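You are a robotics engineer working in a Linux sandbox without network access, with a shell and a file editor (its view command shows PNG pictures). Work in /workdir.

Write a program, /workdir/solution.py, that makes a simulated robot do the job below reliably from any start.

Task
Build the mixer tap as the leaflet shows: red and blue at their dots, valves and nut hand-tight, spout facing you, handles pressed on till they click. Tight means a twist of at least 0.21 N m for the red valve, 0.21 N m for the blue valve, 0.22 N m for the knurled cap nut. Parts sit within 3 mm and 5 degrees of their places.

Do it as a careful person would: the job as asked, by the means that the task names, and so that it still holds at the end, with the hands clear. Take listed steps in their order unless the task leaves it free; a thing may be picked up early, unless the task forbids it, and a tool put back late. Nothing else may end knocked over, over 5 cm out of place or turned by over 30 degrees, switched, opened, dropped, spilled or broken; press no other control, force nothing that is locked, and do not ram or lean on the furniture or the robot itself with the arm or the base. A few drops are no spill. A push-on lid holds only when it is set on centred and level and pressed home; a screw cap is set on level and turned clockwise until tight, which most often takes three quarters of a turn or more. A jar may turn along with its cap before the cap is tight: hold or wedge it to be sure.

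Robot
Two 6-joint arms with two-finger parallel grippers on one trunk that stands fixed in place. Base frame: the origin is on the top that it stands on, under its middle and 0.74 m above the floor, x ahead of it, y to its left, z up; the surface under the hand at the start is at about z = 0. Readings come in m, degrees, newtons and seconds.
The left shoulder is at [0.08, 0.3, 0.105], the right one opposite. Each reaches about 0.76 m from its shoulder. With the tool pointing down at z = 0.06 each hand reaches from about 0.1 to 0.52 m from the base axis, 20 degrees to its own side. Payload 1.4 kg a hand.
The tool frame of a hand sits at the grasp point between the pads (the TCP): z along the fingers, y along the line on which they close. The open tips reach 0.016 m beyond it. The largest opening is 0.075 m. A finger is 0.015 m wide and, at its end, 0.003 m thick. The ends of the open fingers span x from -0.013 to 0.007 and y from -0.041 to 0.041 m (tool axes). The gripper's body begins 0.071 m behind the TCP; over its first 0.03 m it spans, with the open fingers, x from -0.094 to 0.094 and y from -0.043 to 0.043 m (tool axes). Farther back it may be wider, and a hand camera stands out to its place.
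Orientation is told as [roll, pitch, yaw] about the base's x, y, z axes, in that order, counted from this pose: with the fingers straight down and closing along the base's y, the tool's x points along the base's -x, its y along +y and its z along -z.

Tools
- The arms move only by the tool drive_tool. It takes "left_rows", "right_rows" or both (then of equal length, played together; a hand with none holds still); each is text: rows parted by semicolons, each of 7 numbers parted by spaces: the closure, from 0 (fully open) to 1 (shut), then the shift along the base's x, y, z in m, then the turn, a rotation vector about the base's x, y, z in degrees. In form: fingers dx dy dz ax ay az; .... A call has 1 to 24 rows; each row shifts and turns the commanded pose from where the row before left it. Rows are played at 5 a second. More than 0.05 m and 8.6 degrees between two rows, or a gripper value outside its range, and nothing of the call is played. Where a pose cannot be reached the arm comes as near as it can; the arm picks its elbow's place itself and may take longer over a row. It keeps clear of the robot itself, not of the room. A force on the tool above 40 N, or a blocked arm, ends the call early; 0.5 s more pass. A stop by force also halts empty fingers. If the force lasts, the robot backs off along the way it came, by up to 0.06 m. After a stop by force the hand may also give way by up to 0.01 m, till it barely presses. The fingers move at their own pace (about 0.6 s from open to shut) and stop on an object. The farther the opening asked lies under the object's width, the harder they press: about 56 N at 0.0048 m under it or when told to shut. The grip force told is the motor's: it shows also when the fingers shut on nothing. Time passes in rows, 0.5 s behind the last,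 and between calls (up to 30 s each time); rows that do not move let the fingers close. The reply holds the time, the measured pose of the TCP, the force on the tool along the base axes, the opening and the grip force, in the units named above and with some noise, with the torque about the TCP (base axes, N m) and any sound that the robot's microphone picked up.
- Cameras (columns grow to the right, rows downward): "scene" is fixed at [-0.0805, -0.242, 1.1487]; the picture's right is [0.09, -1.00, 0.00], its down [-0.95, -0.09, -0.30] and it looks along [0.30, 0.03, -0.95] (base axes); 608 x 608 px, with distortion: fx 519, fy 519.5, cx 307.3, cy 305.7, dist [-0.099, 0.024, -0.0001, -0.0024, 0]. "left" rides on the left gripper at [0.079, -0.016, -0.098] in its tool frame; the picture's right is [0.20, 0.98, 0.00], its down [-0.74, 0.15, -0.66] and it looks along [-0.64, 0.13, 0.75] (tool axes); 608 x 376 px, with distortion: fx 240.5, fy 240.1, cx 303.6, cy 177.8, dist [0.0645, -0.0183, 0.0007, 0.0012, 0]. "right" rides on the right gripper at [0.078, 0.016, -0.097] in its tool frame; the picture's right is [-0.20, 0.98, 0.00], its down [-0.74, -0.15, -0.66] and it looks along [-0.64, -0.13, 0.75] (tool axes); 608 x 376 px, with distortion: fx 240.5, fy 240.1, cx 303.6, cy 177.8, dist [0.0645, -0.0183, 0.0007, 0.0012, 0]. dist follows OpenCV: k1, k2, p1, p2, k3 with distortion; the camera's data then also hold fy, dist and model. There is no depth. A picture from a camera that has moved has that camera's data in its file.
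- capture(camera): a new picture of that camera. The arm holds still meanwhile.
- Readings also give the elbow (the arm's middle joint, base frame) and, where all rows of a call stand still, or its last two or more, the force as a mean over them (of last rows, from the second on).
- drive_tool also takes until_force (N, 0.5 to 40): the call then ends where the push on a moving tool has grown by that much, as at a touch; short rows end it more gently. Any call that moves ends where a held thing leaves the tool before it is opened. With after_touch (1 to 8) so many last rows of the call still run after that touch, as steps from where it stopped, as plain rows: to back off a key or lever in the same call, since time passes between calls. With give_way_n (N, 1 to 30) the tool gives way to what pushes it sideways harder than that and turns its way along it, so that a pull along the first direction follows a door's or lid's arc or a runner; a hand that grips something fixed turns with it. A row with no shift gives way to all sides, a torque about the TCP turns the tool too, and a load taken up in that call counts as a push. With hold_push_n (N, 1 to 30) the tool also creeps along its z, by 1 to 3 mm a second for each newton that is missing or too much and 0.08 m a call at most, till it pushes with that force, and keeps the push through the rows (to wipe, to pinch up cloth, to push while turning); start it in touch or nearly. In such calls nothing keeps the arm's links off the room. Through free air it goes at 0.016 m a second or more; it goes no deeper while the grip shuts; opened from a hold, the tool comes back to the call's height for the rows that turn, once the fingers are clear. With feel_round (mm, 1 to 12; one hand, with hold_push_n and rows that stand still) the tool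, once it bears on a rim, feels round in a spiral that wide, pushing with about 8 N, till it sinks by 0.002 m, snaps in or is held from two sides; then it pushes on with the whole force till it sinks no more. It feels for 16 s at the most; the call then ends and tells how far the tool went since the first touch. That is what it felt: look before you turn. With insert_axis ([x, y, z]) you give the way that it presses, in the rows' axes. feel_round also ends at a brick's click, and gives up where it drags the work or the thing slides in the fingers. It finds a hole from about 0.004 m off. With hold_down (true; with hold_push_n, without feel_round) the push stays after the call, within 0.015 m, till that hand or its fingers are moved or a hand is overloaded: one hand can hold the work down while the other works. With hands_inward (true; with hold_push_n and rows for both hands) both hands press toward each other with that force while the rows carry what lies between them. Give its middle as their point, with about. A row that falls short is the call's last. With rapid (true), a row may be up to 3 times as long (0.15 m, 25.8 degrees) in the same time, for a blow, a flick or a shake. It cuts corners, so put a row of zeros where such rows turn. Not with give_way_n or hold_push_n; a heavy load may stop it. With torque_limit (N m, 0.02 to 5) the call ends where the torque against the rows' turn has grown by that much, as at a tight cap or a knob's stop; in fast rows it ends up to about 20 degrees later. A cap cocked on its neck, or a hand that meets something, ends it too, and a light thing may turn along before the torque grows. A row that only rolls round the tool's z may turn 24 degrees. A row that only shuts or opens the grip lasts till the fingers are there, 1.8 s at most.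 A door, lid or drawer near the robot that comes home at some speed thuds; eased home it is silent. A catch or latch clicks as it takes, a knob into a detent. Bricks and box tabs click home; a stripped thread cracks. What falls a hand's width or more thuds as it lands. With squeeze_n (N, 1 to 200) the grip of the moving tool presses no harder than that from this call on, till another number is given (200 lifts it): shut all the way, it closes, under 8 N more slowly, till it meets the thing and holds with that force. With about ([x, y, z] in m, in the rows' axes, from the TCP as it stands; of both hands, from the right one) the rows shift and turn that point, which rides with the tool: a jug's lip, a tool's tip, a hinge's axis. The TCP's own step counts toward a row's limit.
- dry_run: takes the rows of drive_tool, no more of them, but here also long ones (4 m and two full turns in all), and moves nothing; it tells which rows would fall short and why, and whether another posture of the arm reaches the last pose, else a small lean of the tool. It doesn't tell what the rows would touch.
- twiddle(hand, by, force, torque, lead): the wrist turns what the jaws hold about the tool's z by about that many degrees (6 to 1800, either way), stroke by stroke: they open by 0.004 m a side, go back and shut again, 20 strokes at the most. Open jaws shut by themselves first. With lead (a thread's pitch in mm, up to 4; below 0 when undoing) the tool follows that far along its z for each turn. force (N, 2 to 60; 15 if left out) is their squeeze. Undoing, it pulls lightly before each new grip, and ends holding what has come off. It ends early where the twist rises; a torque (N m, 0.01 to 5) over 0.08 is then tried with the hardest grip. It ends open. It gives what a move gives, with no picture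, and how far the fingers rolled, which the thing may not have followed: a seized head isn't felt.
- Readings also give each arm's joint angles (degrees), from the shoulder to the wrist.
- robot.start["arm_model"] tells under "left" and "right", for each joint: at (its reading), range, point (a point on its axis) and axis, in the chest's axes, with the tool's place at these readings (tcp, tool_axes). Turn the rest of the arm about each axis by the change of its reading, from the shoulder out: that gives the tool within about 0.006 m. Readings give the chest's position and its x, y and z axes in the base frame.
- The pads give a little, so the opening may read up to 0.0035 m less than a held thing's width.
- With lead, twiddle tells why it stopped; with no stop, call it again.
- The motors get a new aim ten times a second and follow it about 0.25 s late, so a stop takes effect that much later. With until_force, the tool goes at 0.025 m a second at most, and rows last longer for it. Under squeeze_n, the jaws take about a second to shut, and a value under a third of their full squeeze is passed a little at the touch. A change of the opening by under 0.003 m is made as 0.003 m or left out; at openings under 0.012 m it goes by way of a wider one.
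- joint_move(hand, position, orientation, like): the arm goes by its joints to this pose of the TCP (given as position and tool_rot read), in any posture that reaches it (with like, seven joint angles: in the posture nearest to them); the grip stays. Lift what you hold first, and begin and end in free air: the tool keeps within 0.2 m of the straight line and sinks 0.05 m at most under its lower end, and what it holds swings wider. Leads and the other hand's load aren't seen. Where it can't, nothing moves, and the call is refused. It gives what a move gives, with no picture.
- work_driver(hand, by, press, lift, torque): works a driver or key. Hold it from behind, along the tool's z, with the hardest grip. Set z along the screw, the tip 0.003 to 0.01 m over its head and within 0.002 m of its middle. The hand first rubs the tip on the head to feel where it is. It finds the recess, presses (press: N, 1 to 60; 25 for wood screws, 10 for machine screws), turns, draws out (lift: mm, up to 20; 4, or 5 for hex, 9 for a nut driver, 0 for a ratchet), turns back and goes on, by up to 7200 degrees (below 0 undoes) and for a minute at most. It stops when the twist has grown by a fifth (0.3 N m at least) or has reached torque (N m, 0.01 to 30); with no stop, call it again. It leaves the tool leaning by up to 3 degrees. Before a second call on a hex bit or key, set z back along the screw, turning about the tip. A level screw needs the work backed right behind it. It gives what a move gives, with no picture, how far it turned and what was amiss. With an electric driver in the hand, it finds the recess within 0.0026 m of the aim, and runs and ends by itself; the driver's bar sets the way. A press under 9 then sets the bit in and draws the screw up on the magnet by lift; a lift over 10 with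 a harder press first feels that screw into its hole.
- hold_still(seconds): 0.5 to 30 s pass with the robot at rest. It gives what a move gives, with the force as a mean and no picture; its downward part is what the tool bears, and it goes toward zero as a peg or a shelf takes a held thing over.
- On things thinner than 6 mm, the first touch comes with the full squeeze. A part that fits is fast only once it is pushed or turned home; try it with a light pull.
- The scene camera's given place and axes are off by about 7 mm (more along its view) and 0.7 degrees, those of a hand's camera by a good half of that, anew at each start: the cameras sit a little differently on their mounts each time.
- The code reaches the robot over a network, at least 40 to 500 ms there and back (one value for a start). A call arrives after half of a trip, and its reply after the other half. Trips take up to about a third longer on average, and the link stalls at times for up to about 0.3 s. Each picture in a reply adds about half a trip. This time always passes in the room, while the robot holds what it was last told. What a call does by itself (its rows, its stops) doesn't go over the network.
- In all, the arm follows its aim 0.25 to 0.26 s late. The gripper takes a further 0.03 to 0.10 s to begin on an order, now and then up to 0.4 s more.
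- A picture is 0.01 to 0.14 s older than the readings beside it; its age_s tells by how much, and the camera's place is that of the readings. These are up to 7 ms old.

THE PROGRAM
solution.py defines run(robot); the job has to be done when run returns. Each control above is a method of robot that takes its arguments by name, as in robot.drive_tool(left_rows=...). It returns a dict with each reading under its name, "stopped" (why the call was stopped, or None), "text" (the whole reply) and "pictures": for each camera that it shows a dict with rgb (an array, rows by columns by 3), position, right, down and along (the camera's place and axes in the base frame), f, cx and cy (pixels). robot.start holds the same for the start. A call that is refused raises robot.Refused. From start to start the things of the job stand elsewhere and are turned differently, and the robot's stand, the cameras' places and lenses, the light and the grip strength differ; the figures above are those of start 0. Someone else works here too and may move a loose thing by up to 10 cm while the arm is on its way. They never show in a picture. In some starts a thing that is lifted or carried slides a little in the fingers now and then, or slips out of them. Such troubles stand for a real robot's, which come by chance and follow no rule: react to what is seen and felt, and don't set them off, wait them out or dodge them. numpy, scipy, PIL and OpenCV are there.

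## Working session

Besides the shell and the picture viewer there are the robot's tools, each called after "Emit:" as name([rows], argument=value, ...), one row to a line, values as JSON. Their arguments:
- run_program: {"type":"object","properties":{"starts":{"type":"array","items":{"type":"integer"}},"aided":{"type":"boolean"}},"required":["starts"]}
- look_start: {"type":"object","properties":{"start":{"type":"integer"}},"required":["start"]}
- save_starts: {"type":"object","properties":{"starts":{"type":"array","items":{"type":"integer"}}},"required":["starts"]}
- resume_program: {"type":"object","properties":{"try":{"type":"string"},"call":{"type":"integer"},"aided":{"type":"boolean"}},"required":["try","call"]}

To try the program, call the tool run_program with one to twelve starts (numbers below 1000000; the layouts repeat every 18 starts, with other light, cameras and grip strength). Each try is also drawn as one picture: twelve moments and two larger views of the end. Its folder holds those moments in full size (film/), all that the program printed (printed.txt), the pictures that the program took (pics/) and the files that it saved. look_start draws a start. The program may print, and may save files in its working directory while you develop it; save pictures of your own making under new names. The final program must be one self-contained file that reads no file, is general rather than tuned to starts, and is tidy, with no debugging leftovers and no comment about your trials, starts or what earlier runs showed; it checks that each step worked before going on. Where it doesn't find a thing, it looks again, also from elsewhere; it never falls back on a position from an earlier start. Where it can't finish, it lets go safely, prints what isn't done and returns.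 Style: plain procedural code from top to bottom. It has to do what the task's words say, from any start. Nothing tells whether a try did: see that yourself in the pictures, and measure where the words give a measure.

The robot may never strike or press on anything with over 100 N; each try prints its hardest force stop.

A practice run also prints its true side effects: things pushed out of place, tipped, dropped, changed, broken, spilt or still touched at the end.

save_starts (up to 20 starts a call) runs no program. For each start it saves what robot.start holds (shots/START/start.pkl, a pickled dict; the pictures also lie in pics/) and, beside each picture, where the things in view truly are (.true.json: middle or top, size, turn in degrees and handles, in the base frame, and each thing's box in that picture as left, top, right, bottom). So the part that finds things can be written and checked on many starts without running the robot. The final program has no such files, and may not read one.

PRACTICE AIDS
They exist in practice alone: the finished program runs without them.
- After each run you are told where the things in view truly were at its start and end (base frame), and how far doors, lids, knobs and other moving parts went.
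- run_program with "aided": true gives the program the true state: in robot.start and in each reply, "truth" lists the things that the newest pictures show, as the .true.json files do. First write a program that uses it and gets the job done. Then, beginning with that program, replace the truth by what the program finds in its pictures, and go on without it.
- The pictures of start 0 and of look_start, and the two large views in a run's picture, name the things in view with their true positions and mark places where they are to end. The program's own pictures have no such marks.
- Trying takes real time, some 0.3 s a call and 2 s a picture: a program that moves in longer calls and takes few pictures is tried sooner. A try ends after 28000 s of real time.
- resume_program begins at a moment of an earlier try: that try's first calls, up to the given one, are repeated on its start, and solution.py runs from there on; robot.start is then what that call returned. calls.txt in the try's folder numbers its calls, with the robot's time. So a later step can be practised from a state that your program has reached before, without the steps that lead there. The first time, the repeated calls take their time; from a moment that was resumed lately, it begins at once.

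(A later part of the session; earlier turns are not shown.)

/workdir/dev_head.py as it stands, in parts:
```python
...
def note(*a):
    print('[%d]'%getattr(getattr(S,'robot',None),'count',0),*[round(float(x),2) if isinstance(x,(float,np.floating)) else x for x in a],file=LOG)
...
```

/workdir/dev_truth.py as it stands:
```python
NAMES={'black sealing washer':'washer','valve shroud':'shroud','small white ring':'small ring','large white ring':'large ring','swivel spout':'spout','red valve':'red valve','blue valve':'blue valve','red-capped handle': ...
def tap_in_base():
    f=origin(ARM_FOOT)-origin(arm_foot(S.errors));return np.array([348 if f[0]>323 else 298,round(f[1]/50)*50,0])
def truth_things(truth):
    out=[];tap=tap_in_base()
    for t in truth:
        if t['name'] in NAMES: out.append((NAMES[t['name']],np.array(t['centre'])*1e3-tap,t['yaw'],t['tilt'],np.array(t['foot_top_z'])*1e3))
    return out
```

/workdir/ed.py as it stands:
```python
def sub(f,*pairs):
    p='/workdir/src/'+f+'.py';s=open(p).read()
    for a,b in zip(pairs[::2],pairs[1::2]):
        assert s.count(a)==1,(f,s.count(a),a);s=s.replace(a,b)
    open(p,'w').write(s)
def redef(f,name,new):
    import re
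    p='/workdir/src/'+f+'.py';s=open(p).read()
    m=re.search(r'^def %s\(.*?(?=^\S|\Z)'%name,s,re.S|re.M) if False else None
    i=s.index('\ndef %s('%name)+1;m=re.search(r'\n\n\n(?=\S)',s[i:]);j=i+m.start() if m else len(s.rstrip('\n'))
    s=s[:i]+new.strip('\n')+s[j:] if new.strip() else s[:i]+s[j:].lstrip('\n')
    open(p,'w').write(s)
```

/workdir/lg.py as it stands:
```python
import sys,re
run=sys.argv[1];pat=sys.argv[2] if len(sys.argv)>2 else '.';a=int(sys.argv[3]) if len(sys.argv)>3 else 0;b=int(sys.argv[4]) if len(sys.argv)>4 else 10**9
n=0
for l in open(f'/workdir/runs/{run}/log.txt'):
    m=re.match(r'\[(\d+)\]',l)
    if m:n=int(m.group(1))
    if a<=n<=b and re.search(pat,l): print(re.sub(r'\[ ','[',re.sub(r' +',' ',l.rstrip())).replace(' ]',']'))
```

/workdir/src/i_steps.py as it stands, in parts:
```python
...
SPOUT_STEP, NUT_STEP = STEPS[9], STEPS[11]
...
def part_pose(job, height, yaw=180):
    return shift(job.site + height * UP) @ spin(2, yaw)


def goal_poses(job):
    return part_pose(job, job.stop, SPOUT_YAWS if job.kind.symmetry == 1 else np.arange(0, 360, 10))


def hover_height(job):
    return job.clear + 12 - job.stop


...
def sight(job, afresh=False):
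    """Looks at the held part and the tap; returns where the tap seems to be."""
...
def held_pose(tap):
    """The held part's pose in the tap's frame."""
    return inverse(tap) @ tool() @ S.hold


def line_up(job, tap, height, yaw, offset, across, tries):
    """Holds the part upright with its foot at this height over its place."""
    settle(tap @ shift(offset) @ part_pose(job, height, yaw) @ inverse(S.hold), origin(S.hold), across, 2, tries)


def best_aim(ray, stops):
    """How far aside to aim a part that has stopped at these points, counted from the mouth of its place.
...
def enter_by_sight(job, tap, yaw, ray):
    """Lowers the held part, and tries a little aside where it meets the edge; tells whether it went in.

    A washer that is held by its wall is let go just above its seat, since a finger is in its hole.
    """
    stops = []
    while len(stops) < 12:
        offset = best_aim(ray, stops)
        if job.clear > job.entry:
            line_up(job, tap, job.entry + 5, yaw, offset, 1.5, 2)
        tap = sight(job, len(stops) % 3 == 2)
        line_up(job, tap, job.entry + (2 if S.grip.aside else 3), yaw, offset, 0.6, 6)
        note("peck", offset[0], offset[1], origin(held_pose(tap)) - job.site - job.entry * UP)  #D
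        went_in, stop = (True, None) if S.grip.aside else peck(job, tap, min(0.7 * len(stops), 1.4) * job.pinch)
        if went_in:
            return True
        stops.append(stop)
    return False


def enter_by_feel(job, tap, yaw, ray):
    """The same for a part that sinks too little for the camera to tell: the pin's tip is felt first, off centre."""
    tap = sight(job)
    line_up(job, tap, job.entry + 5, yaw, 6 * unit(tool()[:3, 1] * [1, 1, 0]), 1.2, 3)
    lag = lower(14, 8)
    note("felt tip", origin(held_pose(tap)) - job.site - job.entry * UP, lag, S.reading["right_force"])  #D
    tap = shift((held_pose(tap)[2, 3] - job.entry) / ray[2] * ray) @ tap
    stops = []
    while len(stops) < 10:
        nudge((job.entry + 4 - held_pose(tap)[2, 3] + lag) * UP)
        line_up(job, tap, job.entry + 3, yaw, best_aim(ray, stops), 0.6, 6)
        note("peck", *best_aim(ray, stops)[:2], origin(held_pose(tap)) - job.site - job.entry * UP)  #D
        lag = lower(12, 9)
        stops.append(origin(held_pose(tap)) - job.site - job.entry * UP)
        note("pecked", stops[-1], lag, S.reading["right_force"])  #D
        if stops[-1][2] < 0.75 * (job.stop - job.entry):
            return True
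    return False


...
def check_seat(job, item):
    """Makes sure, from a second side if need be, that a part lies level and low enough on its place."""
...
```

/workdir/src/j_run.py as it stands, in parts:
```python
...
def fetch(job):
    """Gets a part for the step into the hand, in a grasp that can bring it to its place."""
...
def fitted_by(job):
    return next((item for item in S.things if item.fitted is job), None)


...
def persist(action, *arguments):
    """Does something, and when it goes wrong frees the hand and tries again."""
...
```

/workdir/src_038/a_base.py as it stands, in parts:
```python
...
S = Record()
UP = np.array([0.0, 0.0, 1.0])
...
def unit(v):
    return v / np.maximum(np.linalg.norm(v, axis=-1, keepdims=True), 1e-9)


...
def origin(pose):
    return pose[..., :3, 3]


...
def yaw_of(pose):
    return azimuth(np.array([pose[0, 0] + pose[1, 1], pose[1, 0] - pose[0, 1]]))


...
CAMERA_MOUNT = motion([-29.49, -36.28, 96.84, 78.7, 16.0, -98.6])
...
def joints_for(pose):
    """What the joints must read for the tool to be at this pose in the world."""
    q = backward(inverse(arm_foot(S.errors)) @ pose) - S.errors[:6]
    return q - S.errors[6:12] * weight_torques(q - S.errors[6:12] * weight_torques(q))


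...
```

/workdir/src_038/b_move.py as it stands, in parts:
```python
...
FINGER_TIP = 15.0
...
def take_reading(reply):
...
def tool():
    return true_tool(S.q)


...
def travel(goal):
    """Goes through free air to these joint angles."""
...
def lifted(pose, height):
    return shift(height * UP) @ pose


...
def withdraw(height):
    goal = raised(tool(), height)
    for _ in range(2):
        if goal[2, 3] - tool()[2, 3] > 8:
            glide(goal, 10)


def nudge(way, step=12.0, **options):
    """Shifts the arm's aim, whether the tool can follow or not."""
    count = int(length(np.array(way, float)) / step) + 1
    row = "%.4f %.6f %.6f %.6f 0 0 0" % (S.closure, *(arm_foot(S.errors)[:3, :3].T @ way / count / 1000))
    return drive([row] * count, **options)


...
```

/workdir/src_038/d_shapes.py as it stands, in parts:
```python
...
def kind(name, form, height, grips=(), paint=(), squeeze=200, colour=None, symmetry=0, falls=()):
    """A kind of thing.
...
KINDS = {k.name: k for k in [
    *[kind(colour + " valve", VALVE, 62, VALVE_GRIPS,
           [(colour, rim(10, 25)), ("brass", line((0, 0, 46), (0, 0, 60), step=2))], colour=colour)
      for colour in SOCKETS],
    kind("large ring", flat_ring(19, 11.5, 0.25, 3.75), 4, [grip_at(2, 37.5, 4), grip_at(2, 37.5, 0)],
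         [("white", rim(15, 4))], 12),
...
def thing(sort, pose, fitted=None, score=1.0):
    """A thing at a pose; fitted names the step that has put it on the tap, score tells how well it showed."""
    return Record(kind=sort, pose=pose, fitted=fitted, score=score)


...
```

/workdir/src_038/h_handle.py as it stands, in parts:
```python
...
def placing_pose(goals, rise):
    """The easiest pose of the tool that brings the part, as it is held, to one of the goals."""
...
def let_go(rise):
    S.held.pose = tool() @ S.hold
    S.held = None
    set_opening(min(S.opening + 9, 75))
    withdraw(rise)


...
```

```bash
cd /workdir; cat > e17.py <<'EOF'
from ed import *
sub('i_steps','''    stops = []
    while len(stops) < 12:
        offset = best_aim(ray, stops)
''','''    stops, drift = [], np.zeros(3)
    while len(stops) < 12:
        offset = best_aim(ray, stops) - drift / (len(stops) + 1)
''','''        stops.append(stop)
    return False
''','''        stops.append(stop)
        drift += (stop - offset) * [1, 1, 0]
    return False
''','''    stops = []
    while len(stops) < 10:
        nudge((job.entry + 4 - held_pose(tap)[2, 3] + lag) * UP)
        line_up(job, tap, job.entry + 3, yaw, best_aim(ray, stops), 0.6, 6)
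        note("peck", *best_aim(ray, stops)[:2], origin(held_pose(tap)) - job.site - job.entry * UP)  #D
''','''    stops, drift = [], np.zeros(3)
    while len(stops) < 10:
        offset = best_aim(ray, stops) - drift / (len(stops) + 1)
        nudge((job.entry + 4 - held_pose(tap)[2, 3] + lag) * UP)
        line_up(job, tap, job.entry + 3, yaw, offset, 0.6, 6)
        note("peck", *offset[:2], origin(held_pose(tap)) - job.site - job.entry * UP)  #D
''','''        if stops[-1][2] < 0.75 * (job.stop - job.entry):
            return True
''','''        if stops[-1][2] < 0.75 * (job.stop - job.entry):
            return True
        drift += (stops[-1] - offset) * [1, 1, 0]
''')
EOF
python e17.py; cat > t16.py <<'EOF'
def body(robot):
    S.tried=[];note('=== STEP 11 nut')
    job=NUT_STEP;fetch(job)
    place = placing_pose(goal_poses(job), hover_height(job));yaw = yaw_of(place @ S.hold)
    for k in range(4):
        travel(joints_for(lifted(place, hover_height(job))))
        tap = sight(job, True)
        line_up(job, tap, job.clear + 6, yaw, np.zeros(3), 1.5, 2)
        ray = unit(origin(tool() @ S.hold) - origin(tool() @ CAMERA_MOUNT))
        note('entered',enter_by_feel(job,tap,yaw,ray));sight(job)
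        if k<3: nudge(10*UP);withdraw(30)
    S.held.fitted = job
    let_go(max(job.clear + FINGER_TIP + 10 - tool()[2, 3], 20));check_seat(job,fitted_by(job))
EOF
cat mk.py; cat dev_head.py | head -80; python mk.py t16.py runs/038_start232/cp_s11.pkl
```

```text
import sys,glob,base64,zlib
def core(): return ''.join(open(f).read() for f in sorted(glob.glob('/workdir/src/*.py')))
if __name__=='__main__':
    s=core()
    if sys.argv[1]=='final':
        s='\n'.join(l for l in s.split('\n') if not l.rstrip().endswith('#D')).rstrip()+'\n'
    else:
        st=repr(base64.b64encode(zlib.compress(open(sys.argv[2],'rb').read())).decode()) if len(sys.argv)>2 else None
        s+=open('/workdir/dev_head.py').read()+open(sys.argv[1]).read()+f'\ndef run(robot): dev_run(robot,body,{st})\n'
    compile(s,'solution.py','exec');open('/workdir/solution.py','w').write(s)
# ---- development harness
import pickle,time,traceback,os,io,base64,zlib
np.set_printoptions(precision=2,suppress=True,linewidth=220)
LOG=io.StringIO()
def note(*a):
    print('[%d]'%getattr(getattr(S,'robot',None),'count',0),*[round(float(x),2) if isinstance(x,(float,np.floating)) else x for x in a],file=LOG)
Record.score=1.0;S.slack=0;S.first_views=[];S.first_places=[];S.first_busy=0;S.in_vain=[]
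class Spy:
    def __init__(s,robot,count=0): s._r=robot;s.count=count;s.start=robot.start;s.Refused=robot.Refused;s.log=[];s.truth=robot.start.get('truth')
    def __getattr__(s,name):
        def f(**kw):
            r=getattr(s._r,name)(**kw);s.count+=1
            if r.get('truth'): s.truth=r['truth']
            l={k:v for k,v in r.items() if k!='pictures'};l['pictures']={k:{a:b for a,b in c.items() if a!='rgb'} for k,c in (r.get('pictures') or {}).items()}
            s.log.append(dict(n=s.count,name=name,kw=kw,reply=l,errors=getattr(S,'errors',None),foot=getattr(S,'foot_guess',None)));return r
        return f
class Pk(pickle.Pickler):
    def persistent_id(s,o):
        if isinstance(o,Record) and hasattr(o,'grips'): return ('kind',o.name)
        if isinstance(o,Record) and hasattr(o,'seat'): return ('job',STEPS.index(o))
        if o is Record: return ('cls','')
class Un(pickle.Unpickler):
    def persistent_load(s,p): return Record if p[0]=='cls' else STEPS[p[1]] if p[0]=='job' else {**KINDS,'tray':TRAY,'rest':REST}[p[1]]
def checkpoint(name):
    d={k:v for k,v in vars(S).items() if k not in ('robot','first_views')}
    d['reading']={k:v for k,v in d['reading'].items() if k!='pictures'}
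    v=d.get('open_view')
    if v: d['open_view']=Record(free=v.free,lens=v.lens,dist=v.dist)
    with open('cp_%s.pkl'%name,'wb') as f: Pk(f).dump((S.robot.count,d))
    note('checkpoint',name)
def dev_run(robot,body,state=None):
    t0=time.time();c0=time.process_time();count=0;S.clutter=[];S.lost_at=np.zeros(3);S.tried=[];S.chance=np.random.default_rng(0);S.first_views=[];S.first_places=[];S.first_busy=0;S.in_vain=[]
    if state: count,d=Un(io.BytesIO(zlib.decompress(base64.b64decode(state)))).load();vars(S).update(d)
    spy=Spy(robot,count);S.robot=spy
    try: body(spy)
    except Exception: e=traceback.format_exc();note(e);print(e[-900:])
    finally:
        print('calls',spy.count,'real %.0f cpu %.0f'%(time.time()-t0,time.process_time()-c0))
        pickle.dump(spy.log,open('calls.pkl','wb'));open('log.txt','w').write(LOG.getvalue());pickle.dump(KEPT,open('kept.pkl','wb'))
KEPT=[]
def keep(view,tag,items):
    KEPT.append(dict(call=view.call,tag=tag,items=items,hold=getattr(S,'hold',None),truth=S.robot.truth,held=S.held.kind.name if S.held else None,things=[(i.kind.name,i.pose,bool(i.fitted)) for i in S.things]))

exec(open('/workdir/dev_truth.py').read())
ASSIST=False
def said(): return [l for l in S.reading['text'].split('\n') if not l.startswith(('left','right','chest','t:'))]
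def truth_near(sort,pose):
    est=carry(pose,sort.middle if sort.name!='spout' else SPOUT_MID);T=[t for t in truth_things(S.robot.truth or []) if t[0]==sort.name]
    return est,(min(T,key=lambda t:length(t[1]-est)) if T else None)
def truth_of(item):
    est,t=truth_near(item.kind,item.pose)
    if t: note('   TRUE',t[1],'est-true',est-t[1],'tilt',t[3],'yaw',t[2])
def assist(view,tap):
    P=held_pose(tap);est,t=truth_near(S.held.kind,P)
    if t:
        ray=unit(est-origin(inverse(tap)@view.eye));d=(est-t[1])@ray
        note('   HELD est-true',est-t[1],'along ray %.1f'%d,'tilt %.1f true %s'%(tilt(P),t[3]))
        if ASSIST and S.held.kind.name!='spout': S.hold=inverse(view.tool)@tap@shift(-d*ray)@P
SPOUT_MID=[54,0,38]
```

Emit:
resume_program(try="038_start232", call=775, aided=true)

```text
start 232: the program ran to its end; ended at 1301 s after 118 calls; force stops 0; side effects: none; picture: runs/039_start232/film.png
truly, at the start (base frame, m): black sealing washer middle [0.258, 0.172, 0.021], turned -90.0 degrees; valve shroud middle [0.416, -0.229, 0.023], turned -66.0 degrees; small white ring middle [0.393, 0.172, 0.02], turned -90.0 degrees; large white ring middle [0.458, 0.172, 0.02], turned -90.0 degrees; black sealing washer middle [0.258, 0.108, 0.021], turned -90.0 degrees; valve shroud middle [0.475, -0.39, 0.023], turned 63.0 degrees; small white ring middle [0.393, 0.108, 0.02], turned -90.0 degrees; large white ring middle [0.458, 0.108, 0.02], turned -90.0 degrees; swivel spout middle [0.48, -0.084, 0.045], turned -179.0 degrees; red valve middle [0.325, 0.172, 0.041], turned -90.0 degrees; red-capped handle middle [0.262, -0.261, 0.014], turned -113.0 degrees; blue valve middle [0.364, 0.052, 0.015], turned 44.0 degrees;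 blue-capped handle middle [0.355, -0.334, 0.014], turned -152.0 degrees; knurled cap nut middle [0.164, -0.288, 0.011], turned 148.0 degrees; clear juice cup middle [0.368, 0.335, 0.026], turned -90.0 degrees; green pulp cup middle [0.368, 0.248, 0.026], turned -90.0 degrees
truly, at the end (base frame, m): valve shroud middle [0.348, -0.024, 0.086], turned -30.0 degrees; small white ring middle [0.348, -0.176, 0.112], turned -113.0 degrees; large white ring middle [0.348, -0.1, 0.117], turned -107.0 degrees; valve shroud middle [0.347, -0.176, 0.086], turned 85.0 degrees; small white ring middle [0.348, -0.025, 0.112], turned -91.0 degrees; large white ring middle [0.348, -0.1, 0.065], turned -91.0 degrees; swivel spout middle [0.293, -0.099, 0.102], turned -91.0 degrees; red-capped handle middle [0.195, -0.218, 0.014], turned -102.0 degrees; blue valve middle [0.348, -0.176, 0.101], turned -93.0 degrees; blue-capped handle middle [0.355, -0.334, 0.014], turned -152.0 degrees; knurled cap nut middle [0.348, -0.1, 0.138], turned -8.0 degrees; clear juice cup middle [0.368, 0.335, 0.026], turned -90.0 degrees; grey spout rest middle [0.48, -0.075, 0.023], turned -89.0 degrees; brown auger middle [0.253, 0.34, 0.048], turned -90.0 degrees; crank middle [0.478, 0.379, 0.039], turned -90.0 degrees; green pulp cup middle [0.368, 0.248, 0.026], turned -90.0 degrees
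calls 893 real 187 cpu 5
```

```bash
cd /workdir; python lg.py 039_start232 'felt|peck|lower|HELD|entered|fitted|TRUE|TROUBLE' | cut -c1-160
```

```text
[799] HELD est-true [0.16 0.39 -2.34] along ray 2.3 tilt 0.2 true 1
[802] HELD est-true [-0.14 1.16 -3.86] along ray 4.0 tilt 2.3 true 1
[804] lower 3.0 2.69 [1.0, 0.6, -0.4]
[805] lower 6.0 4.79 [1.5, 1.9, 0.3]
[806] lower 9.0 6.99 [0.4, 0.5, 1.1]
[807] lower 12.0 7.06 [0.7, 0.7, 2.2]
[808] lower 15.0 7.31 [1.1, 0.9, 2.8]
[809] lower 18.0 7.35 [0.3, 0.8, 3.0]
[809] felt tip [-0.8 -6.19 -2.42] 10.65 [0.3, 0.8, 3.0]
[813] peck 0.0 0.0 [0.1 0.56 2.69]
[814] lower 3.0 2.29 [0.6, -0.2, 0.0]
[815] lower 6.0 3.79 [0.8, 3.5, 1.6]
[816] lower 9.0 5.81 [0.2, 0.6, 1.0]
[817] lower 12.0 6.07 [-0.6, 2.3, 3.5]
[818] lower 15.0 6.26 [-0.8, 0.4, 4.4]
[819] lower 18.0 6.42 [-1.7, 2.0, 6.9]
[819] pecked [0.38 0.19 -3.76] 11.58 [-1.7, 2.0, 6.9]
[819] entered True
[820] HELD est-true [0.5 0.91 -2.36] along ray 2.4 tilt 1.7 true 0
[824] HELD est-true [0.1 1.15 -3.07] along ray 3.2 tilt 3.7 true 1
[827] HELD est-true [0.41 1.56 -2.77] along ray 2.9 tilt 1.0 true 3
[830] lower 3.0 2.44 [0.0, 0.5, 0.1]
[831] lower 6.0 5.53 [-0.2, 0.9, -0.5]
[832] lower 9.0 6.72 [0.4, 0.9, 0.6]
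[833] lower 12.0 6.9 [0.5, 1.4, 1.6]
[834] lower 15.0 6.97 [-0.3, 0.7, 3.1]
[834] felt tip [-2.18 -5.94 -1.65] 8.03 [-0.3, 0.7, 3.1]
[836] peck 0.0 0.0 [0.51 -0.11 3.14]
[837] lower 3.0 0.59 [1.2, -0.9, 0.4]
[838] lower 6.0 3.7 [1.4, 0.1, -0.6]
[839] lower 9.0 5.19 [-0.3, 1.1, 1.9]
[840] lower 12.0 6.62 [-1.2, 0.2, 3.6]
[841] lower 15.0 6.69 [0.3, 2.8, 4.5]
[842] lower 18.0 6.98 [-1.4, 1.8, 4.0]
[842] pecked [1.06 0.45 -3.82] 11.02 [-1.4, 1.8, 4.0]
[842] entered True
[843] HELD est-true [0.42 0.65 -2.75] along ray 2.8 tilt 1.8 true 0
[847] HELD est-true [-0.27 1.59 -3.4] along ray 3.7 tilt 3.9 true 1
[849] HELD est-true [-0.39 3.21 -2.37] along ray 2.8 tilt 0.9 true 3
[851] lower 3.0 2.59 [1.6, 2.3, -0.5]
[852] lower 6.0 5.39 [0.9, 1.1, 0.1]
[853] lower 9.0 5.68 [1.5, 2.0, 2.6]
[854] lower 12.0 5.72 [-0.2, 2.3, 2.6]
[855] lower 15.0 5.92 [0.6, 1.4, 2.9]
[855] felt tip [-1.15 -5.06 -1.37] 9.08 [0.6, 1.4, 2.9]
[857] peck 0.0 0.0 [-0.52 -0.1 1.88]
[858] lower 3.0 1.2 [-0.2, -0.9, -0.3]
[859] lower 6.0 3.4 [0.1, 1.3, 1.0]
[860] lower 9.0 3.59 [-0.6, 0.9, 2.4]
[861] lower 12.0 6.49 [-1.4, 0.8, 4.7]
[862] lower 15.0 6.48 [-1.0, 0.9, 5.5]
[863] lower 18.0 6.57 [-1.7, 1.8, 6.7]
[863] pecked [1.01 1.76 -4.72] 11.43 [-1.7, 1.8, 6.7]
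[863] entered True
[864] HELD est-true [0.17 0.46 -3.71] along ray 3.7 tilt 2.3 true 0
[868] HELD est-true [-0.75 0.82 -4.32] along ray 4.4 tilt 4.5 true 2
[870] HELD est-true [-0.06 1.59 -3.93] along ray 4.1 tilt 0.8 true 2
[873] lower 3.0 3.38 [1.5, 3.1, 0.6]
[874] lower 6.0 5.68 [0.1, 0.7, -0.3]
[875] lower 9.0 6.77 [0.6, 0.9, 1.8]
[876] lower 12.0 6.92 [0.4, 1.5, 2.1]
[877] lower 15.0 6.95 [1.0, 1.4, 3.6]
[877] felt tip [-1.11 -6.7 -1.92] 8.05 [1.0, 1.4, 3.6]
[882] peck 0.0 0.0 [0.58 0.16 3.28]
[883] lower 3.0 3.41 [0.8, 0.5, -0.1]
[884] lower 6.0 6.2 [0.5, 1.1, 0.9]
[885] lower 9.0 7.31 [-0.3, -0.6, 1.5]
[886] lower 12.0 7.39 [-0.5, 1.2, 3.5]
[887] lower 15.0 7.47 [-0.2, 2.0, 4.3]
[888] lower 18.0 7.71 [-1.5, 0.0, 4.7]
[888] pecked [1.05 0.25 -4.45] 10.29 [-1.5, 0.0, 4.7]
[888] entered True
[889] HELD est-true [0.22 0.35 -3.08] along ray 3.0 tilt 1.2 true 0
[893] fitted nut 0.6 0.84 1.0 [0.08 0. 5.65] tilt 1.05 yaw -160.57
[893] TRUE [0. 0. 138.] est-true [0.22 0.15 -2.85] tilt 0 yaw -8.0
```

```bash
cd /workdir; python - <<'EOF'
from ed import *
sub('i_steps','''        if stops[-1][2] < 0.75 * (job.stop - job.entry):''','''        if held_pose(tap)[2, 3] < job.stop + 0.3:''')
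EOF
cat > t17.py <<'EOF'
def body(robot):
    take_reading(robot.start);S.closure=1-S.opening/75;S.robot.count=818
    S.things=[i for i in S.things if i.kind.name!='nut'];S.held=None
    S.things.append(thing(KINDS['nut'],part_pose(NUT_STEP,127),NUT_STEP))
    note('=== STEP 11 nut');persist(fit_part,NUT_STEP)
EOF
python mk.py t17.py runs/038_start232/cp_s11.pkl
```

```text
(no output)
```

Emit:
resume_program(try="038_start232", call=818, aided=true)

```text
start 232: the program ran to its end; ended at 2699 s after 720 calls; force stops 0; side effects: none; picture: runs/040_start232/film.png
truly, at the start (base frame, m): black sealing washer middle [0.258, 0.172, 0.021], turned -90.0 degrees; valve shroud middle [0.416, -0.229, 0.023], turned -66.0 degrees; small white ring middle [0.393, 0.172, 0.02], turned -90.0 degrees; large white ring middle [0.458, 0.172, 0.02], turned -90.0 degrees; black sealing washer middle [0.258, 0.108, 0.021], turned -90.0 degrees; valve shroud middle [0.475, -0.39, 0.023], turned 63.0 degrees; small white ring middle [0.393, 0.108, 0.02], turned -90.0 degrees; large white ring middle [0.458, 0.108, 0.02], turned -90.0 degrees; swivel spout middle [0.48, -0.084, 0.045], turned -179.0 degrees; red valve middle [0.325, 0.172, 0.041], turned -90.0 degrees; red-capped handle middle [0.262, -0.261, 0.014], turned -113.0 degrees; blue valve middle [0.364, 0.052, 0.015], turned 44.0 degrees; blue-capped handle middle [0.355, -0.334, 0.014], turned -152.0 degrees; knurled cap nut middle [0.164, -0.288, 0.011], turned 148.0 degrees; clear juice cup middle [0.368, 0.335, 0.026], turned -90.0 degrees; green pulp cup middle [0.368, 0.248, 0.026], turned -90.0 degrees
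truly, at the end (base frame, m): valve shroud middle [0.348, -0.024, 0.086], turned -30.0 degrees; small white ring middle [0.348, -0.176, 0.112], turned -113.0 degrees; large white ring middle [0.348, -0.1, 0.117], turned -108.0 degrees; valve shroud middle [0.347, -0.176, 0.086], turned 85.0 degrees; small white ring middle [0.348, -0.025, 0.112], turned -91.0 degrees; large white ring middle [0.348, -0.1, 0.065], turned -91.0 degrees; swivel spout middle [0.293, -0.099, 0.102], turned -91.0 degrees; red valve middle [0.348, -0.024, 0.101], turned -127.0 degrees; red-capped handle middle [0.195, -0.218, 0.014], turned -102.0 degrees; blue valve middle [0.348, -0.176, 0.101], turned -93.0 degrees; blue-capped handle middle [0.355, -0.334, 0.014], turned -152.0 degrees; knurled cap nut middle [0.411, -0.014, 0.017], turned 11.0 degrees; clear juice cup middle [0.368, 0.335, 0.026], turned -90.0 degrees; brown auger middle [0.253, 0.34, 0.048], turned -90.0 degrees; crank middle [0.478, 0.379, 0.039], turned -90.0 degrees; green pulp cup middle [0.368, 0.248, 0.026], turned -90.0 degrees
Trouble: the nut was not gripped
Trouble: the nut was not gripped
Trouble: the nut was not gripped
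Trouble: the nut does not sit in its place
Trouble: the fingers did not shut on the nut as they should
Trouble: the fingers did not shut on the nut as they should
Trouble: the nut can't be taken where it is
Trouble: the nut can't be taken where it is
Trouble: the nut can't be taken where it is
Trouble: the nut can't be taken where it is
Traceback (most recent call last):
  File "solution.py", line 2372, in dev_run
    try: body(spy)
         ~~~~^^^^^
  File "solution.py", line 2401, in body
    note('=== STEP 11 nut');persist(fit_part,NUT_STEP)
                            ~~~~~~~^^^^^^^^^^^^^^^^^^^
  File "solution.py", line 2291, in persist
    raise Failed("it went wrong too often")
<run_path>.Failed: it went wrong too often

calls 1538 real 2477 cpu 748
```

```bash
cd /workdir; python lg.py 040_start232 'TROUBLE|take |found|fitted|gripped|hold |TRUE|inspect|stroke|candidate nut' | cut -c1-190 | head -120
```

```text
[819] fitted nut 0.36 0.61 0.99 [0.77 -1.74 0.25] tilt 2.03 yaw 180.0
[819] TRUE [51. -16. 11.] est-true [-49.85 14.33 118.75] tilt 180 yaw 78.0
[819] strokes 135.0 10.0 [36.41 18.12 78.36 80.99 80. -73.31]
[825] TROUBLE the nut was not gripped
[859] found red handle 0.35 0.35 [-0.02 -0.01 78.49 -152.68 -117.87 -0.01]
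[859] TRUE [-153. -118. 14.] est-true [0.32 0.13 0.] tilt 0 yaw -102.0
[859] candidate nut 0.27 [-0. -0.06 -0. 108.42 -62.27 0.]
[859] candidate nut 0.27 [-0.07 -0. 0.21 -22.28 192.22 9.99]
[859] candidate nut 0.24 [-0.02 0.03 0. 52.29 -18.22 -0.]
[859] candidate nut 0.17 [0. -0.02 0. -101.53 196.4 10.]
[859] candidate nut 0.17 [0.01 0.03 0. 155.84 -34.11 -0.]
[859] candidate nut 0.15 [0.01 -0.01 0.01 -84.49 255.55 10.]
[859] candidate nut 0.02 [-0. 0.02 0. -333.68 63.59 0.]
[859] candidate nut 0.44 [132.05 0.61 -121.83 66.74 -20.52 18.41]
[859] candidate nut 0.38 [-121.11 -0.04 -133.13 48.08 -21.54 17.18]
[859] candidate nut 0.3 [-70.56 70.51 68.51 -15.72 160.33 17.6]
[859] candidate nut 0.3 [-68.99 -68.84 -69.62 -361.9 49.91 15.24]
[859] candidate nut 0.3 [69.88 70.07 -68.7 -16.34 178.78 17.55]
[859] candidate nut 0.23 [70.04 69.74 -69.09 -360.99 68.76 15.77]
[859] candidate nut 0.2 [68.93 65.55 -73. -330.46 49.26 17.27]
[859] found nut 0.44 0.44 [132.05 0.61 -121.83 66.74 -20.52 18.41]
[859] TRUE [51. -16. 11.] est-true [4.77 -4.62 6.52] tilt 180 yaw 78.0
[864] take nut lean -100 cost 13.1 [0. 0. 10.] 35 5.5 5.5 slack 0 [20.28 39.98 74.57 67.67 78.59 18.13]
[867] inspect nut 0.4 0.42 0.67 0.4 [0.01 0.02 -1.35 -6.4 3.16 -0.61]
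[869] inspect nut 0.66 0.69 0.85 0.17 [-0.03 1.67 2.67 -1.29 4.88 -0.65]
[872] gripped 32.8 50.3 [-0.66 0.13 9.71]
[875] hold nut 0.37 0.57 0.0 [-0.12 0.85 -0.22 2.78 -0.19 -0.47] 32.8 bank -0.26
[877] hold nut 0.33 0.57 0 [-0.36 0.66 -0.67 -0.17 0.03 1.17] 32.8 bank -1.01
[886] take nut lean 65 cost 7.88 [0. 0. 10.] 35 5.5 5.5 slack 0 [-13.81 29.4 99.02 52.99 65. 87.9]
[890] inspect nut 0.23 0.24 0.5 1.0 [-1.93 0.4 1.15 4.73 8.78 -0.06]
[892] inspect nut 0.28 0.29 0.5 1.0 [-2.12 0.42 -1.19 1.11 4.02 -0.96]
[897] gripped 32.8 51.0 [0.22 0.39 8.89]
[899] hold nut 0.3 0.37 0.0 [-0.18 4.01 -0.67 -6.41 -0.08 -0.83] 32.8 bank 0.69
[902] hold nut 0.38 0.53 0.0 [0.72 2.82 1.82 -1.47 0.12 0.15] 32.8 bank -1.26
[905] hold nut 0.38 0.57 0 [0.08 -0.68 0.18 0.53 0.05 0.25] 32.8 bank -1.46
[926] fitted nut 0.33 0.48 0.26 [0.17 0.19 -2.] tilt 0.78 yaw 10.55
[926] TRUE [80. 17. 17.] est-true [-79.96 -16.88 110.5] tilt 88 yaw 62.0
[926] strokes 135.0 10.0 [36.41 18.12 78.36 80.99 80. -73.31]
[935] TROUBLE the nut was not gripped
[970] candidate nut 0.33 [-0.03 0.04 0.01 80.93 18.8 -0.]
[970] candidate nut 0.33 [-0.02 -0. 0. -90.33 319.13 10.01]
[970] candidate nut 0.29 [-0.05 0.01 0.01 -26.5 253.2 9.99]
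[970] candidate nut 0.21 [-0.06 0.06 0.01 -38.11 195.59 9.99]
[970] candidate nut 0.2 [0.01 0.04 0. -277.74 -274.12 -0.]
[970] candidate nut 0.17 [-0.01 -0.03 -0.01 -100.1 195.87 10.]
[970] candidate nut 0.15 [-0.05 0.03 0. -39.88 255.73 9.99]
[970] candidate nut 0.45 [-108.96 27.02 113.98 87.08 13.76 14.71]
[970] candidate nut 0.44 [109.91 -27.74 112.71 69.47 22.64 17.78]
[970] candidate nut 0.33 [-115.42 -16.17 -121.64 -326.15 142.89 17.16]
[970] candidate nut 0.3 [121.6 13.47 -119.67 -323.28 129.8 18.]
[970] candidate nut 0.26 [123.19 17.47 -114.4 -307.82 148.8 17.7]
[970] candidate nut 0.23 [94.8 47.56 -95.69 -318.31 139.46 17.59]
[970] candidate nut 0.2 [-41.94 83.46 41.45 -328.27 123.27 17.96]
[970] found nut 0.45 0.45 [-98.89 -9.72 87.32 87.61 13.29 14.1]
[970] TRUE [80. 17. 17.] est-true [-2.07 1.48 -2.28] tilt 88 yaw 62.0
[975] take nut lean -95 cost 12.22 [0. 0. 10.] 35 5.5 5.5 slack 0 [20.91 41.39 73.6 63.1 76.95 49.05]
[978] inspect nut 0.56 0.59 0.79 1.0 [-1.15 -2.11 -0.57 0.18 0.16 -0.36]
[980] inspect nut 0.53 0.56 0.74 1.0 [0.4 0.73 -0.06 0.31 1.35 -0.42]
[985] gripped 34.2 50.7 [0.05 -0.43 8.51]
[987] hold nut 0.7 0.82 0 [-0.13 -1.36 -0.21 0.63 -0.02 -0.34] 34.2 bank -0.25
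[989] hold nut 0.42 0.52 0 [-0.3 5.18 -0.45 0.49 0.02 0.7] 34.2 bank -0.78
[998] take nut lean 65 cost 8.0 [0. 0. 10.] 35 5.5 5.5 slack 0 [82.73 18.84 113.97 48.83 114.55 -86.05]
[1002] inspect nut 0.32 0.33 0.48 1.0 [-0.24 -1.2 -1.22 -0.04 0.76 -0.12]
[1004] inspect nut 0.38 0.4 0.66 1.0 [-0.28 -1.33 0.83 -0.12 -2.84 -0.47]
[1008] gripped 32.8 51.1 [0.28 0.45 9.17]
[1010] hold nut 0.5 0.5 0 [-0.01 -4.65 -0.03 -1.6 -0.05 -0.15] 32.8 bank 0.03
[1013] hold nut 0.45 0.71 0.0 [0.22 12.83 0.82 1.49 -0.34 1.31] 32.8 bank -0.81
[1015] hold nut 0.42 0.75 0 [-0.03 -0.48 -0.08 0.13 -0.04 2.18] 32.8 bank -0.73
[1033] fitted nut 0.47 0.59 0.49 [0.89 1.31 -3.36] tilt 0.5 yaw -9.62
[1033] TRUE [182. 71. 11.] est-true [-181.03 -69.73 115.13] tilt 0 yaw -65.0
[1033] strokes 135.0 10.0 [36.41 18.12 78.36 80.99 80. -73.31]
[1039] TROUBLE the nut was not gripped
[1073] candidate nut 0.4 [-0.01 0.03 -0. 182.8 70.78 -0.]
[1073] candidate nut 0.24 [-0. -0.02 -0. 98.32 258.81 10.]
[1073] candidate nut 0.21 [-0. -0.05 -0.01 109.42 -64.83 0.]
[1073] candidate nut 0.18 [0.02 -0.05 0.02 -113.14 189.69 -0.]
[1073] candidate nut 0.14 [-0.05 0.05 0.03 -36.76 259.22 9.98]
[1073] candidate nut 0.12 [-0.03 0.02 0.01 -339.1 111.41 0.]
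[1073] candidate nut 0.12 [0.03 0.04 0.01 -340.36 64.09 -0.01]
[1073] candidate nut 0.42 [75.77 59.83 -81.16 -322.79 145.58 17.49]
[1073] candidate nut 0.28 [-61.95 78.68 57.43 -324.48 127.08 19.23]
[1073] candidate nut 0.27 [-0.03 -8.01 -0.38 175.92 70.52 12.01]
[1073] candidate nut 0.26 [-42.93 173.1 -2.53 111.06 310.78 34.98]
[1073] candidate nut 0.21 [66.61 67.99 -69.55 -344.81 128.65 17.34]
[1073] candidate nut 0.2 [4.63 92.69 -4.41 164.61 73.12 23.98]
[1073] candidate nut 0.11 [29.17 79.53 -32.77 -75.42 318.99 15.98]
[1073] found nut 0.4 0.4 [-3.06 38.81 -17.51 171.47 60.79 5.86]
[1073] TRUE [182. 71. 11.] est-true [-3.66 -10.76 3.44] tilt 0 yaw -65.0
[1074] take nut lean 65 cost 12.93 [0. 0. 10.] 35 5.5 5.5 slack 0 [31.43 50.66 55.54 52.09 105. 33.14]
[1077] inspect nut 0.46 0.46 0.75 0.86 [-0.47 -0.91 2.35 3.05 4.25 1.1]
[1079] inspect nut 0.25 0.25 0.47 0.71 [0.02 -2.64 -0.52 0.55 3.06 -0.93]
[1082] gripped 33.0 51.2 [0.89 0.07 9.75]
[1084] hold nut 0.5 0.68 6.0 [0.19 -3.53 -0.44 5.03 -0.32 -0.24] 33.0 bank 0.4
[1086] hold nut 0.48 0.57 0.0 [0.11 -0.27 1.18 0.46 -0.36 0.7] 33.0 bank -0.78
[1088] hold nut 0.34 0.66 0 [-0.03 -0.22 -0.44 0.06 0.05 0.69] 33.0 bank -0.35
[1109] fitted nut 0.18 0.35 0.68 [-1.14 0.01 1.05] tilt 0.6 yaw 20.37
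[1109] TRUE [58. 96. 17.] est-true [-59.25 -95.99 113.55] tilt 89 yaw 15.0
[1111] fitted nut 0.07 0.3 1.0 [-1.18 -1.04 1.31] tilt 2.12 yaw 20.37
[1111] TRUE [58. 96. 17.] est-true [-59.36 -97.4 113.8] tilt 89 yaw 15.0
[1113] fitted nut 0.07 0.26 1.0 [1.24 -1.03 5.18] tilt 2.18 yaw 20.36
[1113] TRUE [58. 96. 17.] est-true [-57.18 -97.09 117.67] tilt 89 yaw 15.0
[1113] TROUBLE the nut does not sit in its place
[1145] candidate nut 0.29 [-0.02 0. -0.01 -92.09 319.13 10.01]
[1145] candidate nut 0.25 [-0.08 0.01 0.03 -22.85 256.06 9.98]
[1145] candidate nut 0.25 [0.01 -0.03 0. 109.78 -65.63 -0.]
[1145] candidate nut 0.23 [0.03 0.01 0.01 60.74 98.4 -0.01]
[1145] candidate nut 0.19 [-0.04 0. -0. -103.08 193.87 10.01]
[1145] candidate nut 0.19 [0.02 0. -0. -288.02 -118.75 0.]
[1145] candidate nut 0.1 [-0.02 0.04 0.01 -104.69 253.8 10.]
[1145] candidate nut 0.29 [-63.42 -63.13 -73.17 112.91 -84.54 15.98]
[1145] candidate nut 0.24 [78.04 72.1 -68.96 112.68 -66.86 19.91]
[1145] candidate nut 0.23 [5.59 -6.66 80.01 107.27 -65.79 4.02]
[1145] candidate nut 0.22 [24.63 93.16 -22.4 62.79 91.15 19.3]
[1145] candidate nut 0.21 [-5.33 174.29 -6.71 110.04 308.96 36.67]
[1145] candidate nut 0.2 [-20.95 169.49 0.21 68.21 97.27 25.34]
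[1145] candidate nut 0.18 [107.62 30.18 -111.15 79.56 77.64 17.83]
[1184] candidate nut 0.29 [-0.01 0. -0.01 -92.19 317.63 10.01]
[1184] candidate nut 0.23 [-0. -0.02 -0. 108.72 -63.48 0.]
[1184] candidate nut 0.19 [-0.01 0.01 -0. -271.04 -112.04 0.]
[1184] candidate nut 0.15 [-0.03 0.01 -0. -97.82 190.65 10.01]
```

```bash
cd /workdir; cat src/g_plan.py; sed -n '/^def is_vacant/,$p' src/f_find.py | head -220
```

```text
# ---------------------------------------------------------------- choosing a grasp

END_ON = -39  # the lean at which the camera looks along the axis of a held part


def grasp(grip, lean, heading=0):
    """The pose of the tool in the frame of the part that it holds; a ring lies at the tips' lower corner."""
    corner = 0.5 + 2.5 * np.clip(lean / 30, -1, 1) * (grip.reach <= 4 and grip.point[2] < 3)
    return grip.frame @ attitude(heading, lean) @ shift([-corner, grip.aside, grip.reach - FINGER_TIP])


def pose_costs(poses, rise, opening, blocks, slack=0):
    """How awkward it is to come down by so much to each of these poses of the tool; infinite where it can't be.

    With slack the fingers may come so much nearer to all obstacles but the first, the table.
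    """
    q = joints_for(poses)
    high = joints_for(shift(rise * UP) @ poses)
    margin = np.minimum(joint_margin(q), joint_margin(high))
    stretch = np.nan_to_num(np.minimum(q[:, 2], high[:, 2]))
    costs = np.full(len(poses), np.inf)
    good = np.flatnonzero((margin > 5) & (stretch > 30))
    if len(good):
        balls = hand_balls(opening)
        balls[:, 3] += np.clip((-balls[:, 2] - 10) / 16, 0, 4)
        room = arm_room(q[good], balls, blocks)
        if slack:
            room[:, 1:] = np.minimum(room[:, 1:] + slack, arm_room(q[good], balls[balls[:, 2] < -50], blocks[1:]))
        costs[good] = (np.where(room.min(1) > -0.6, 0, np.inf) + (np.clip(1 - room / 7, 0, 2) ** 2).sum(1) * 4
                       + np.clip(1 - margin[good] / 20, 0, 1) * 2 + np.clip(1 - stretch[good] / 60, 0, 1) * 3
                       + (q[good, 5] / 130) ** 2 + ((q[good, 4] - 90) / 50) ** 2
                       + np.clip(abs(q[good, 0]) / 15 - 5, 0, None) ** 2 + np.clip(q[good, 2] / 10 - 14, 0, None))
    return costs


def place_costs(poses, rise, width, blocks):
    return pose_costs(poses, rise, width + 8, blocks) + ((172 - tilt(poses)) / 25) ** 2


def swivel_costs(sort, goals):
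    """Puts a price on a spout or a handle that is turned otherwise than at the first of its goals."""
    turns = azimuth(goals[:, :3, 0]) - azimuth(goals[0, :3, 0])
    on_tap = goals[0, 2, 3] > PLATE_TOP
    return abs(wrap(turns)) / 12 * (sort.symmetry == 1) + 5 * (abs(wrap(4 * turns)) > 8) * (sort.symmetry == 4) * on_tap


def nearby(blocks, point):
    """The obstacles that the arm could meet with its hand at this point: the higher, the farther off."""
    return [b for b, gap in zip(blocks, distances(point, blocks)) if gap < min(170 + 1.4 * b[7], 520)]


def grips_for(sort, pose):
    """The soft washer stays round on a peg or on its seat; elsewhere it has to be taken by its wall."""
    backed = pose[2, 3] > PLATE_TOP or any(length(origin(pose) - seat) < 11 for seat in peg_seats())
    return WALL_GRIPS if sort.name == "washer" and not backed else sort.grips


def headings_for(grip, pose):
    """The turns about a grip's z at which the fingers may shut; on a round part, one of them is level."""
    frame = pose @ grip.frame
    return np.arange(0, 360, grip.step) + azimuth(frame[2, :2]) * (grip.step < 90 and 20 < tilt(frame) < 160)


def own_blocks(sort, pose, grip):
    """What the fingers must keep clear of on the part that they take: what is wider, or the rest of the spout."""
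    blocks = blocks_of(thing(sort, pose))
    if sort.symmetry == 1:
        return [b for b, gap in zip(blocks, distances(carry(pose, grip.point), blocks)) if gap > 0]
    return [b for b, solid in zip(blocks, sort.form.solids) if sort.form is VALVE and solid[6] > grip.width / 2 + 4]


def repeat_costs(picks):
    """Puts a price on grasps like those that have been tried in vain."""
    changes = [numbers(inverse(pick) @ picks) for pick in S.tried]
    return 3.0 * sum((length(change[:, :3]) < 18) & (length(change[:, 3:]) < 20) for change in changes)


def grasp_plans(item, pose, goals, rise, grips, coming=()):
    """Ways to take a part from a pose and bring it to one of the goal poses, the easiest first."""
    sort = item.kind
    blocks = obstacles(item) + list(coming)
    around, here = nearby(blocks, origin(pose)), nearby(blocks, origin(goals[0]))
    plans = []
    for (rank, grip), lean in itertools.product(enumerate(grips), np.arange(-175, 180, 5)):
        holds = grasp(grip, lean, headings_for(grip, pose))
        picks = pose @ holds
        steep, bank = 180 - tilt(picks), np.degrees(np.arcsin(abs(picks[:, 2, 1])))
        usable = (steep < 62) & (bank < 22 + S.slack) & (180 - tilt(goals @ holds[:, None]).max(1) < 75)
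        if not usable.any():
            continue
        there = around + own_blocks(sort, pose, grip)
        holds, picks, gaps = holds[usable], picks[usable], (5.5, 3)
        cost = np.array([pose_costs(picks, 45, grip.width + 2 * gap, there, S.slack) + 6 / gap for gap in gaps])
        gap = np.take(gaps, cost.argmin(0))
        cost = cost.min(0) + (steep[usable] / 45) ** 2 + (bank[usable] / 12) ** 2
        cost += 2.5 * min(rank, 2) * (not grip.aside) + repeat_costs(picks)
        cost += np.clip(1 - abs(lean - END_ON) / 35, 0, 1) * 3 * bool(sort.falls)
        cost += np.clip(lean / 20 - 0.5, 0, None) ** 2 * 2 * (sort.height < 6)
        choices = np.argsort(cost)[:len(cost) if sort.symmetry == 1 else 1]
        for i in choices[np.isfinite(cost[choices])]:
            total = cost[i] + place_costs(goals @ holds[i], rise, grip.width, here) + swivel_costs(sort, goals)
            if np.isfinite(total.min()):
                plans.append(Record(cost=total.min(), item=item, grip=grip, gap=gap[i], pick=picks[i],
                                    goal=goals[total.argmin()], lean=lean))
    return sorted(plans, key=lambda plan: plan.cost)


def easiest(plans):
    """The first of the plans, as a list of one or none, whose grasp keeps the arm off the robot's body."""
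    for plan in plans[:40]:
        inward = unit((origin(arm_foot(S.errors)) - origin(plan.pick)) * [1, 1, 0])
        if reachable([lifted(plan.pick, 45), plan.pick, shift(7 * inward - 4 * UP) @ plan.pick]):
            return [plan]
    return []


def free_spots(item, coming=()):
    """Places on the table, well apart, where there is room to put a part down and to take it anew."""
    spots = grid(np.arange(-240, 161, 20), np.arange(-280, 281, 20), [0])
    room = distances(spots, obstacles(item)[1:] + list(coming)).min(1)
    reach = length(spots - origin(arm_foot(S.errors)))
    room[(reach < 210) | (abs(bearing(spots)) > 65)] = 0
    costs = np.clip(100 - room, 0, None) + 0.25 * abs(reach - 320) + 0.05 * length(spots - origin(item.pose))
    chosen = []
    for i in np.argsort(costs):
        if room[i] > 48 and len(chosen) < 6 and all(length(spots[i] - other) > 65 for other in chosen):
            chosen.append(spots[i])
    return chosen


def fitting_plans(item, pose, job, coming=()):
    """Ways to take a part from a pose straight to its place on the tap."""
    grips = grips_for(item.kind, pose)
    grips, extra = [grip for grip in grips if grip.width == grips[0].width], 5 * bool(grips[0].aside)
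    return grasp_plans(item, pose, lifted(goal_poses(job), extra), hover_height(job) - extra, grips, coming)


def resting_poses(item, spot, blocks):
    """Poses in which a part may be left at a spot; one that is on its head is let go of nearly on its side."""
    sort, slope = item.kind, tilt(item.pose)
    if sort.symmetry != 1 and (slope < 40 or sort.height < 6):
        return [shift(spot)]
    fall = sort.falls[int(sort.symmetry == 1 and item.pose[2, 1] < 0)] if sort.falls else (90, 0)
    yaws = bearing(spot) + 180 + np.array([0, -35, 35, -75, 75, -110, 110, 180])
    poses = shift(spot) @ spin(2, yaws) @ laid(sort, min(fall[0] + 20 * (slope > 135), 97), fall[1])
    may_stand = bool(sort.falls) and sort.symmetry != 1
    return [shift(spot)] * may_stand + list(poses[clearances(poses, balls_of(sort), blocks).min(1) > 8])


def alike(sort, pose):
    """The poses in which a part would lie just as well."""
    return pose @ spin(2, np.arange(0, 360, 360 // sort.symmetry if sort.symmetry and tilt(pose) > 1 else 10))


def moving_plans(item, job, coming=()):
    """Ways to put a part down elsewhere, best such that it can go from there to its place."""
    sort, rests, plans = item.kind, [], []
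    for spot in free_spots(item, coming):
        for pose in resting_poses(item, spot, obstacles(item)[1:] + list(coming)):
            rests.append((min([plan.cost for plan in fitting_plans(item, pose, job, coming)] + [30]), pose))
    for later, pose in sorted(rests, key=lambda rest: rest[0]):
        if len(plans) > 4 or (plans and later > min(plan.cost for plan in plans)):
            break
        for plan in easiest(grasp_plans(item, item.pose, alike(sort, pose), 40, grips_for(sort, item.pose))):
            plan.cost += later
            plans.append(plan)
    return sorted(plans, key=lambda plan: plan.cost)


def is_vacant(sort, pose):
    """Whether a part could be here: not in another part, nor, if of chrome, on a ring's peg or in the other kit."""
    middle = carry(pose, sort.middle)
    if any(length(middle - carry(item.pose, item.kind.middle)) < 22 for item in S.things if item.kind.name in KINDS):
        return False
    on_peg = sort.symmetry != 1 and any(length((middle - seat)[:2]) < 18 for seat in peg_seats())
    return not (sort.falls and (on_peg or middle[1] > OTHER_KIT - 20))


def doubts(sort, pose):
    """How often a part of this kind has been reached for in vain at this place."""
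    return sum(name == sort.name and length(place - carry(pose, sort.middle)) < 15 for name, place in S.in_vain)


def belief(sort, pose, score):
    """The score of a find, less where a reach was in vain and where something else showed as much at first."""
    decoy = (all(length(carry(pose, sort.middle) - place) > 35 for place in S.first_places)
             and agreement(S.first_views, sort, pose, TAP_SOLIDS)[1] > 0.7 * score)
    return score * 0.75 ** doubts(sort, pose) * (0.5 if decoy else 1)


def add_things(views, sort, finders, least):
    """Notes the missing things of a kind that the pictures show."""
    finds = [find for finder in finders if missing(sort) for find in candidates(views, sort, finder)]
    [note("  candidate", sort.name, score, numbers(pose)) for pose, score in finds if len(finders) > 1]  #D
    finds = [(belief(sort, pose, score), pose, score) for pose, score in finds if score > least]
    for credit, pose, score in sorted(finds, key=lambda find: -find[0]):
        if missing(sort) and credit > least and is_vacant(sort, pose):
            pose = polished(views, sort, pose, screens()) if S.first_views else pose
            note("polished", tilt(pose), numbers(pose))  #D
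            S.things.append(thing(sort, grounded(sort, pose), score=score))
            S.clutter = [b for b in S.clutter if distances(np.array([*b[:2], 0]), blocks_of(S.things[-1])).min() > 12]
            note("found", sort.name, score, credit, numbers(pose))  #D
            truth_of(S.things[-1]) if len(S.first_places) else 0  #D


def take_stock(views, strictness):
    """Brings the list of the things on the table up to date."""
    find_furnishings(views)
    for item in [item for item in S.things if item.kind.name in KINDS and not item.fitted]:
        if agreement(views, item.kind, item.pose, screens(item))[1] < 0.6 * min(item.kind.least, item.score):
            S.things.remove(item)
    for sort in KINDS.values():
        add_things(views, sort, [standing_finds] * (not S.first_views), sort.least)
    for sort in KINDS.values():
        add_things(views, sort, [standing_finds] + [toppled_finds] * bool(sort.falls), strictness * sort.least)
    for rest, spout in zip(known("rest"), known("spout")):
        if length(origin(rest.pose) - origin(spout.pose)) < 130 and rest.pose[:3, 0] @ spout.pose[:3, 0] < 0:
            rest.pose = rest.pose @ spin(2, 180)
    if not S.first_views and not any(missing(sort) for sort in KINDS.values()):
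        S.first_views, S.first_busy = views, busy_map(views, screens())
        S.first_places = [carry(item.pose, item.kind.middle) for item in S.things if item.kind.name in KINDS]


def survey(centre, radius, most):
    """Pictures that show each place on the table within the radius twice."""
    cells = grid(np.arange(-340, 281, 35), np.arange(-335, 331, 35), [20])
    way = cells - origin(arm_foot(S.errors))
    cells = cells[(length((cells - centre)[:, :2]) < radius) & (length(way) > 100) & (length(way) < 660)
                  & (way[:, 0] > -30) & (distances(cells, ROOM + S.leaflet).min(1) > 0)]
    q = lookouts()
    q = q[S.chance.random(len(q)) < 0.7]
    seen, distance, eyes = in_sight(q, cells)
    seen &= (distance < 380) & ((eyes[:, 2, 3, None] - 20) / distance > 0.6)
    useful = seen.sum(1) > 0.2 * seen.sum(1).max()
    q, seen, eyes = q[useful], seen[useful], eyes[useful]
    seen &= ~np.array([hidden(cells, origin(eye), TAP_SOLIDS, -8) for eye in eyes])
    need, chosen, views = np.full(len(cells), 2), [], []
    while len(chosen) < most and (seen @ need**2).max() > 1:
        best = np.argmax(seen @ need**2)
        chosen.append(q[best])
        need = np.maximum(need - seen[best], 0)
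        seen[abs(q - q[best]).max(1) < 25] = False
    while chosen:
        if try_travel(chosen.pop(np.argmin([abs(goal - S.q).max() for goal in chosen]))):
            views.append(look())
    return views
```

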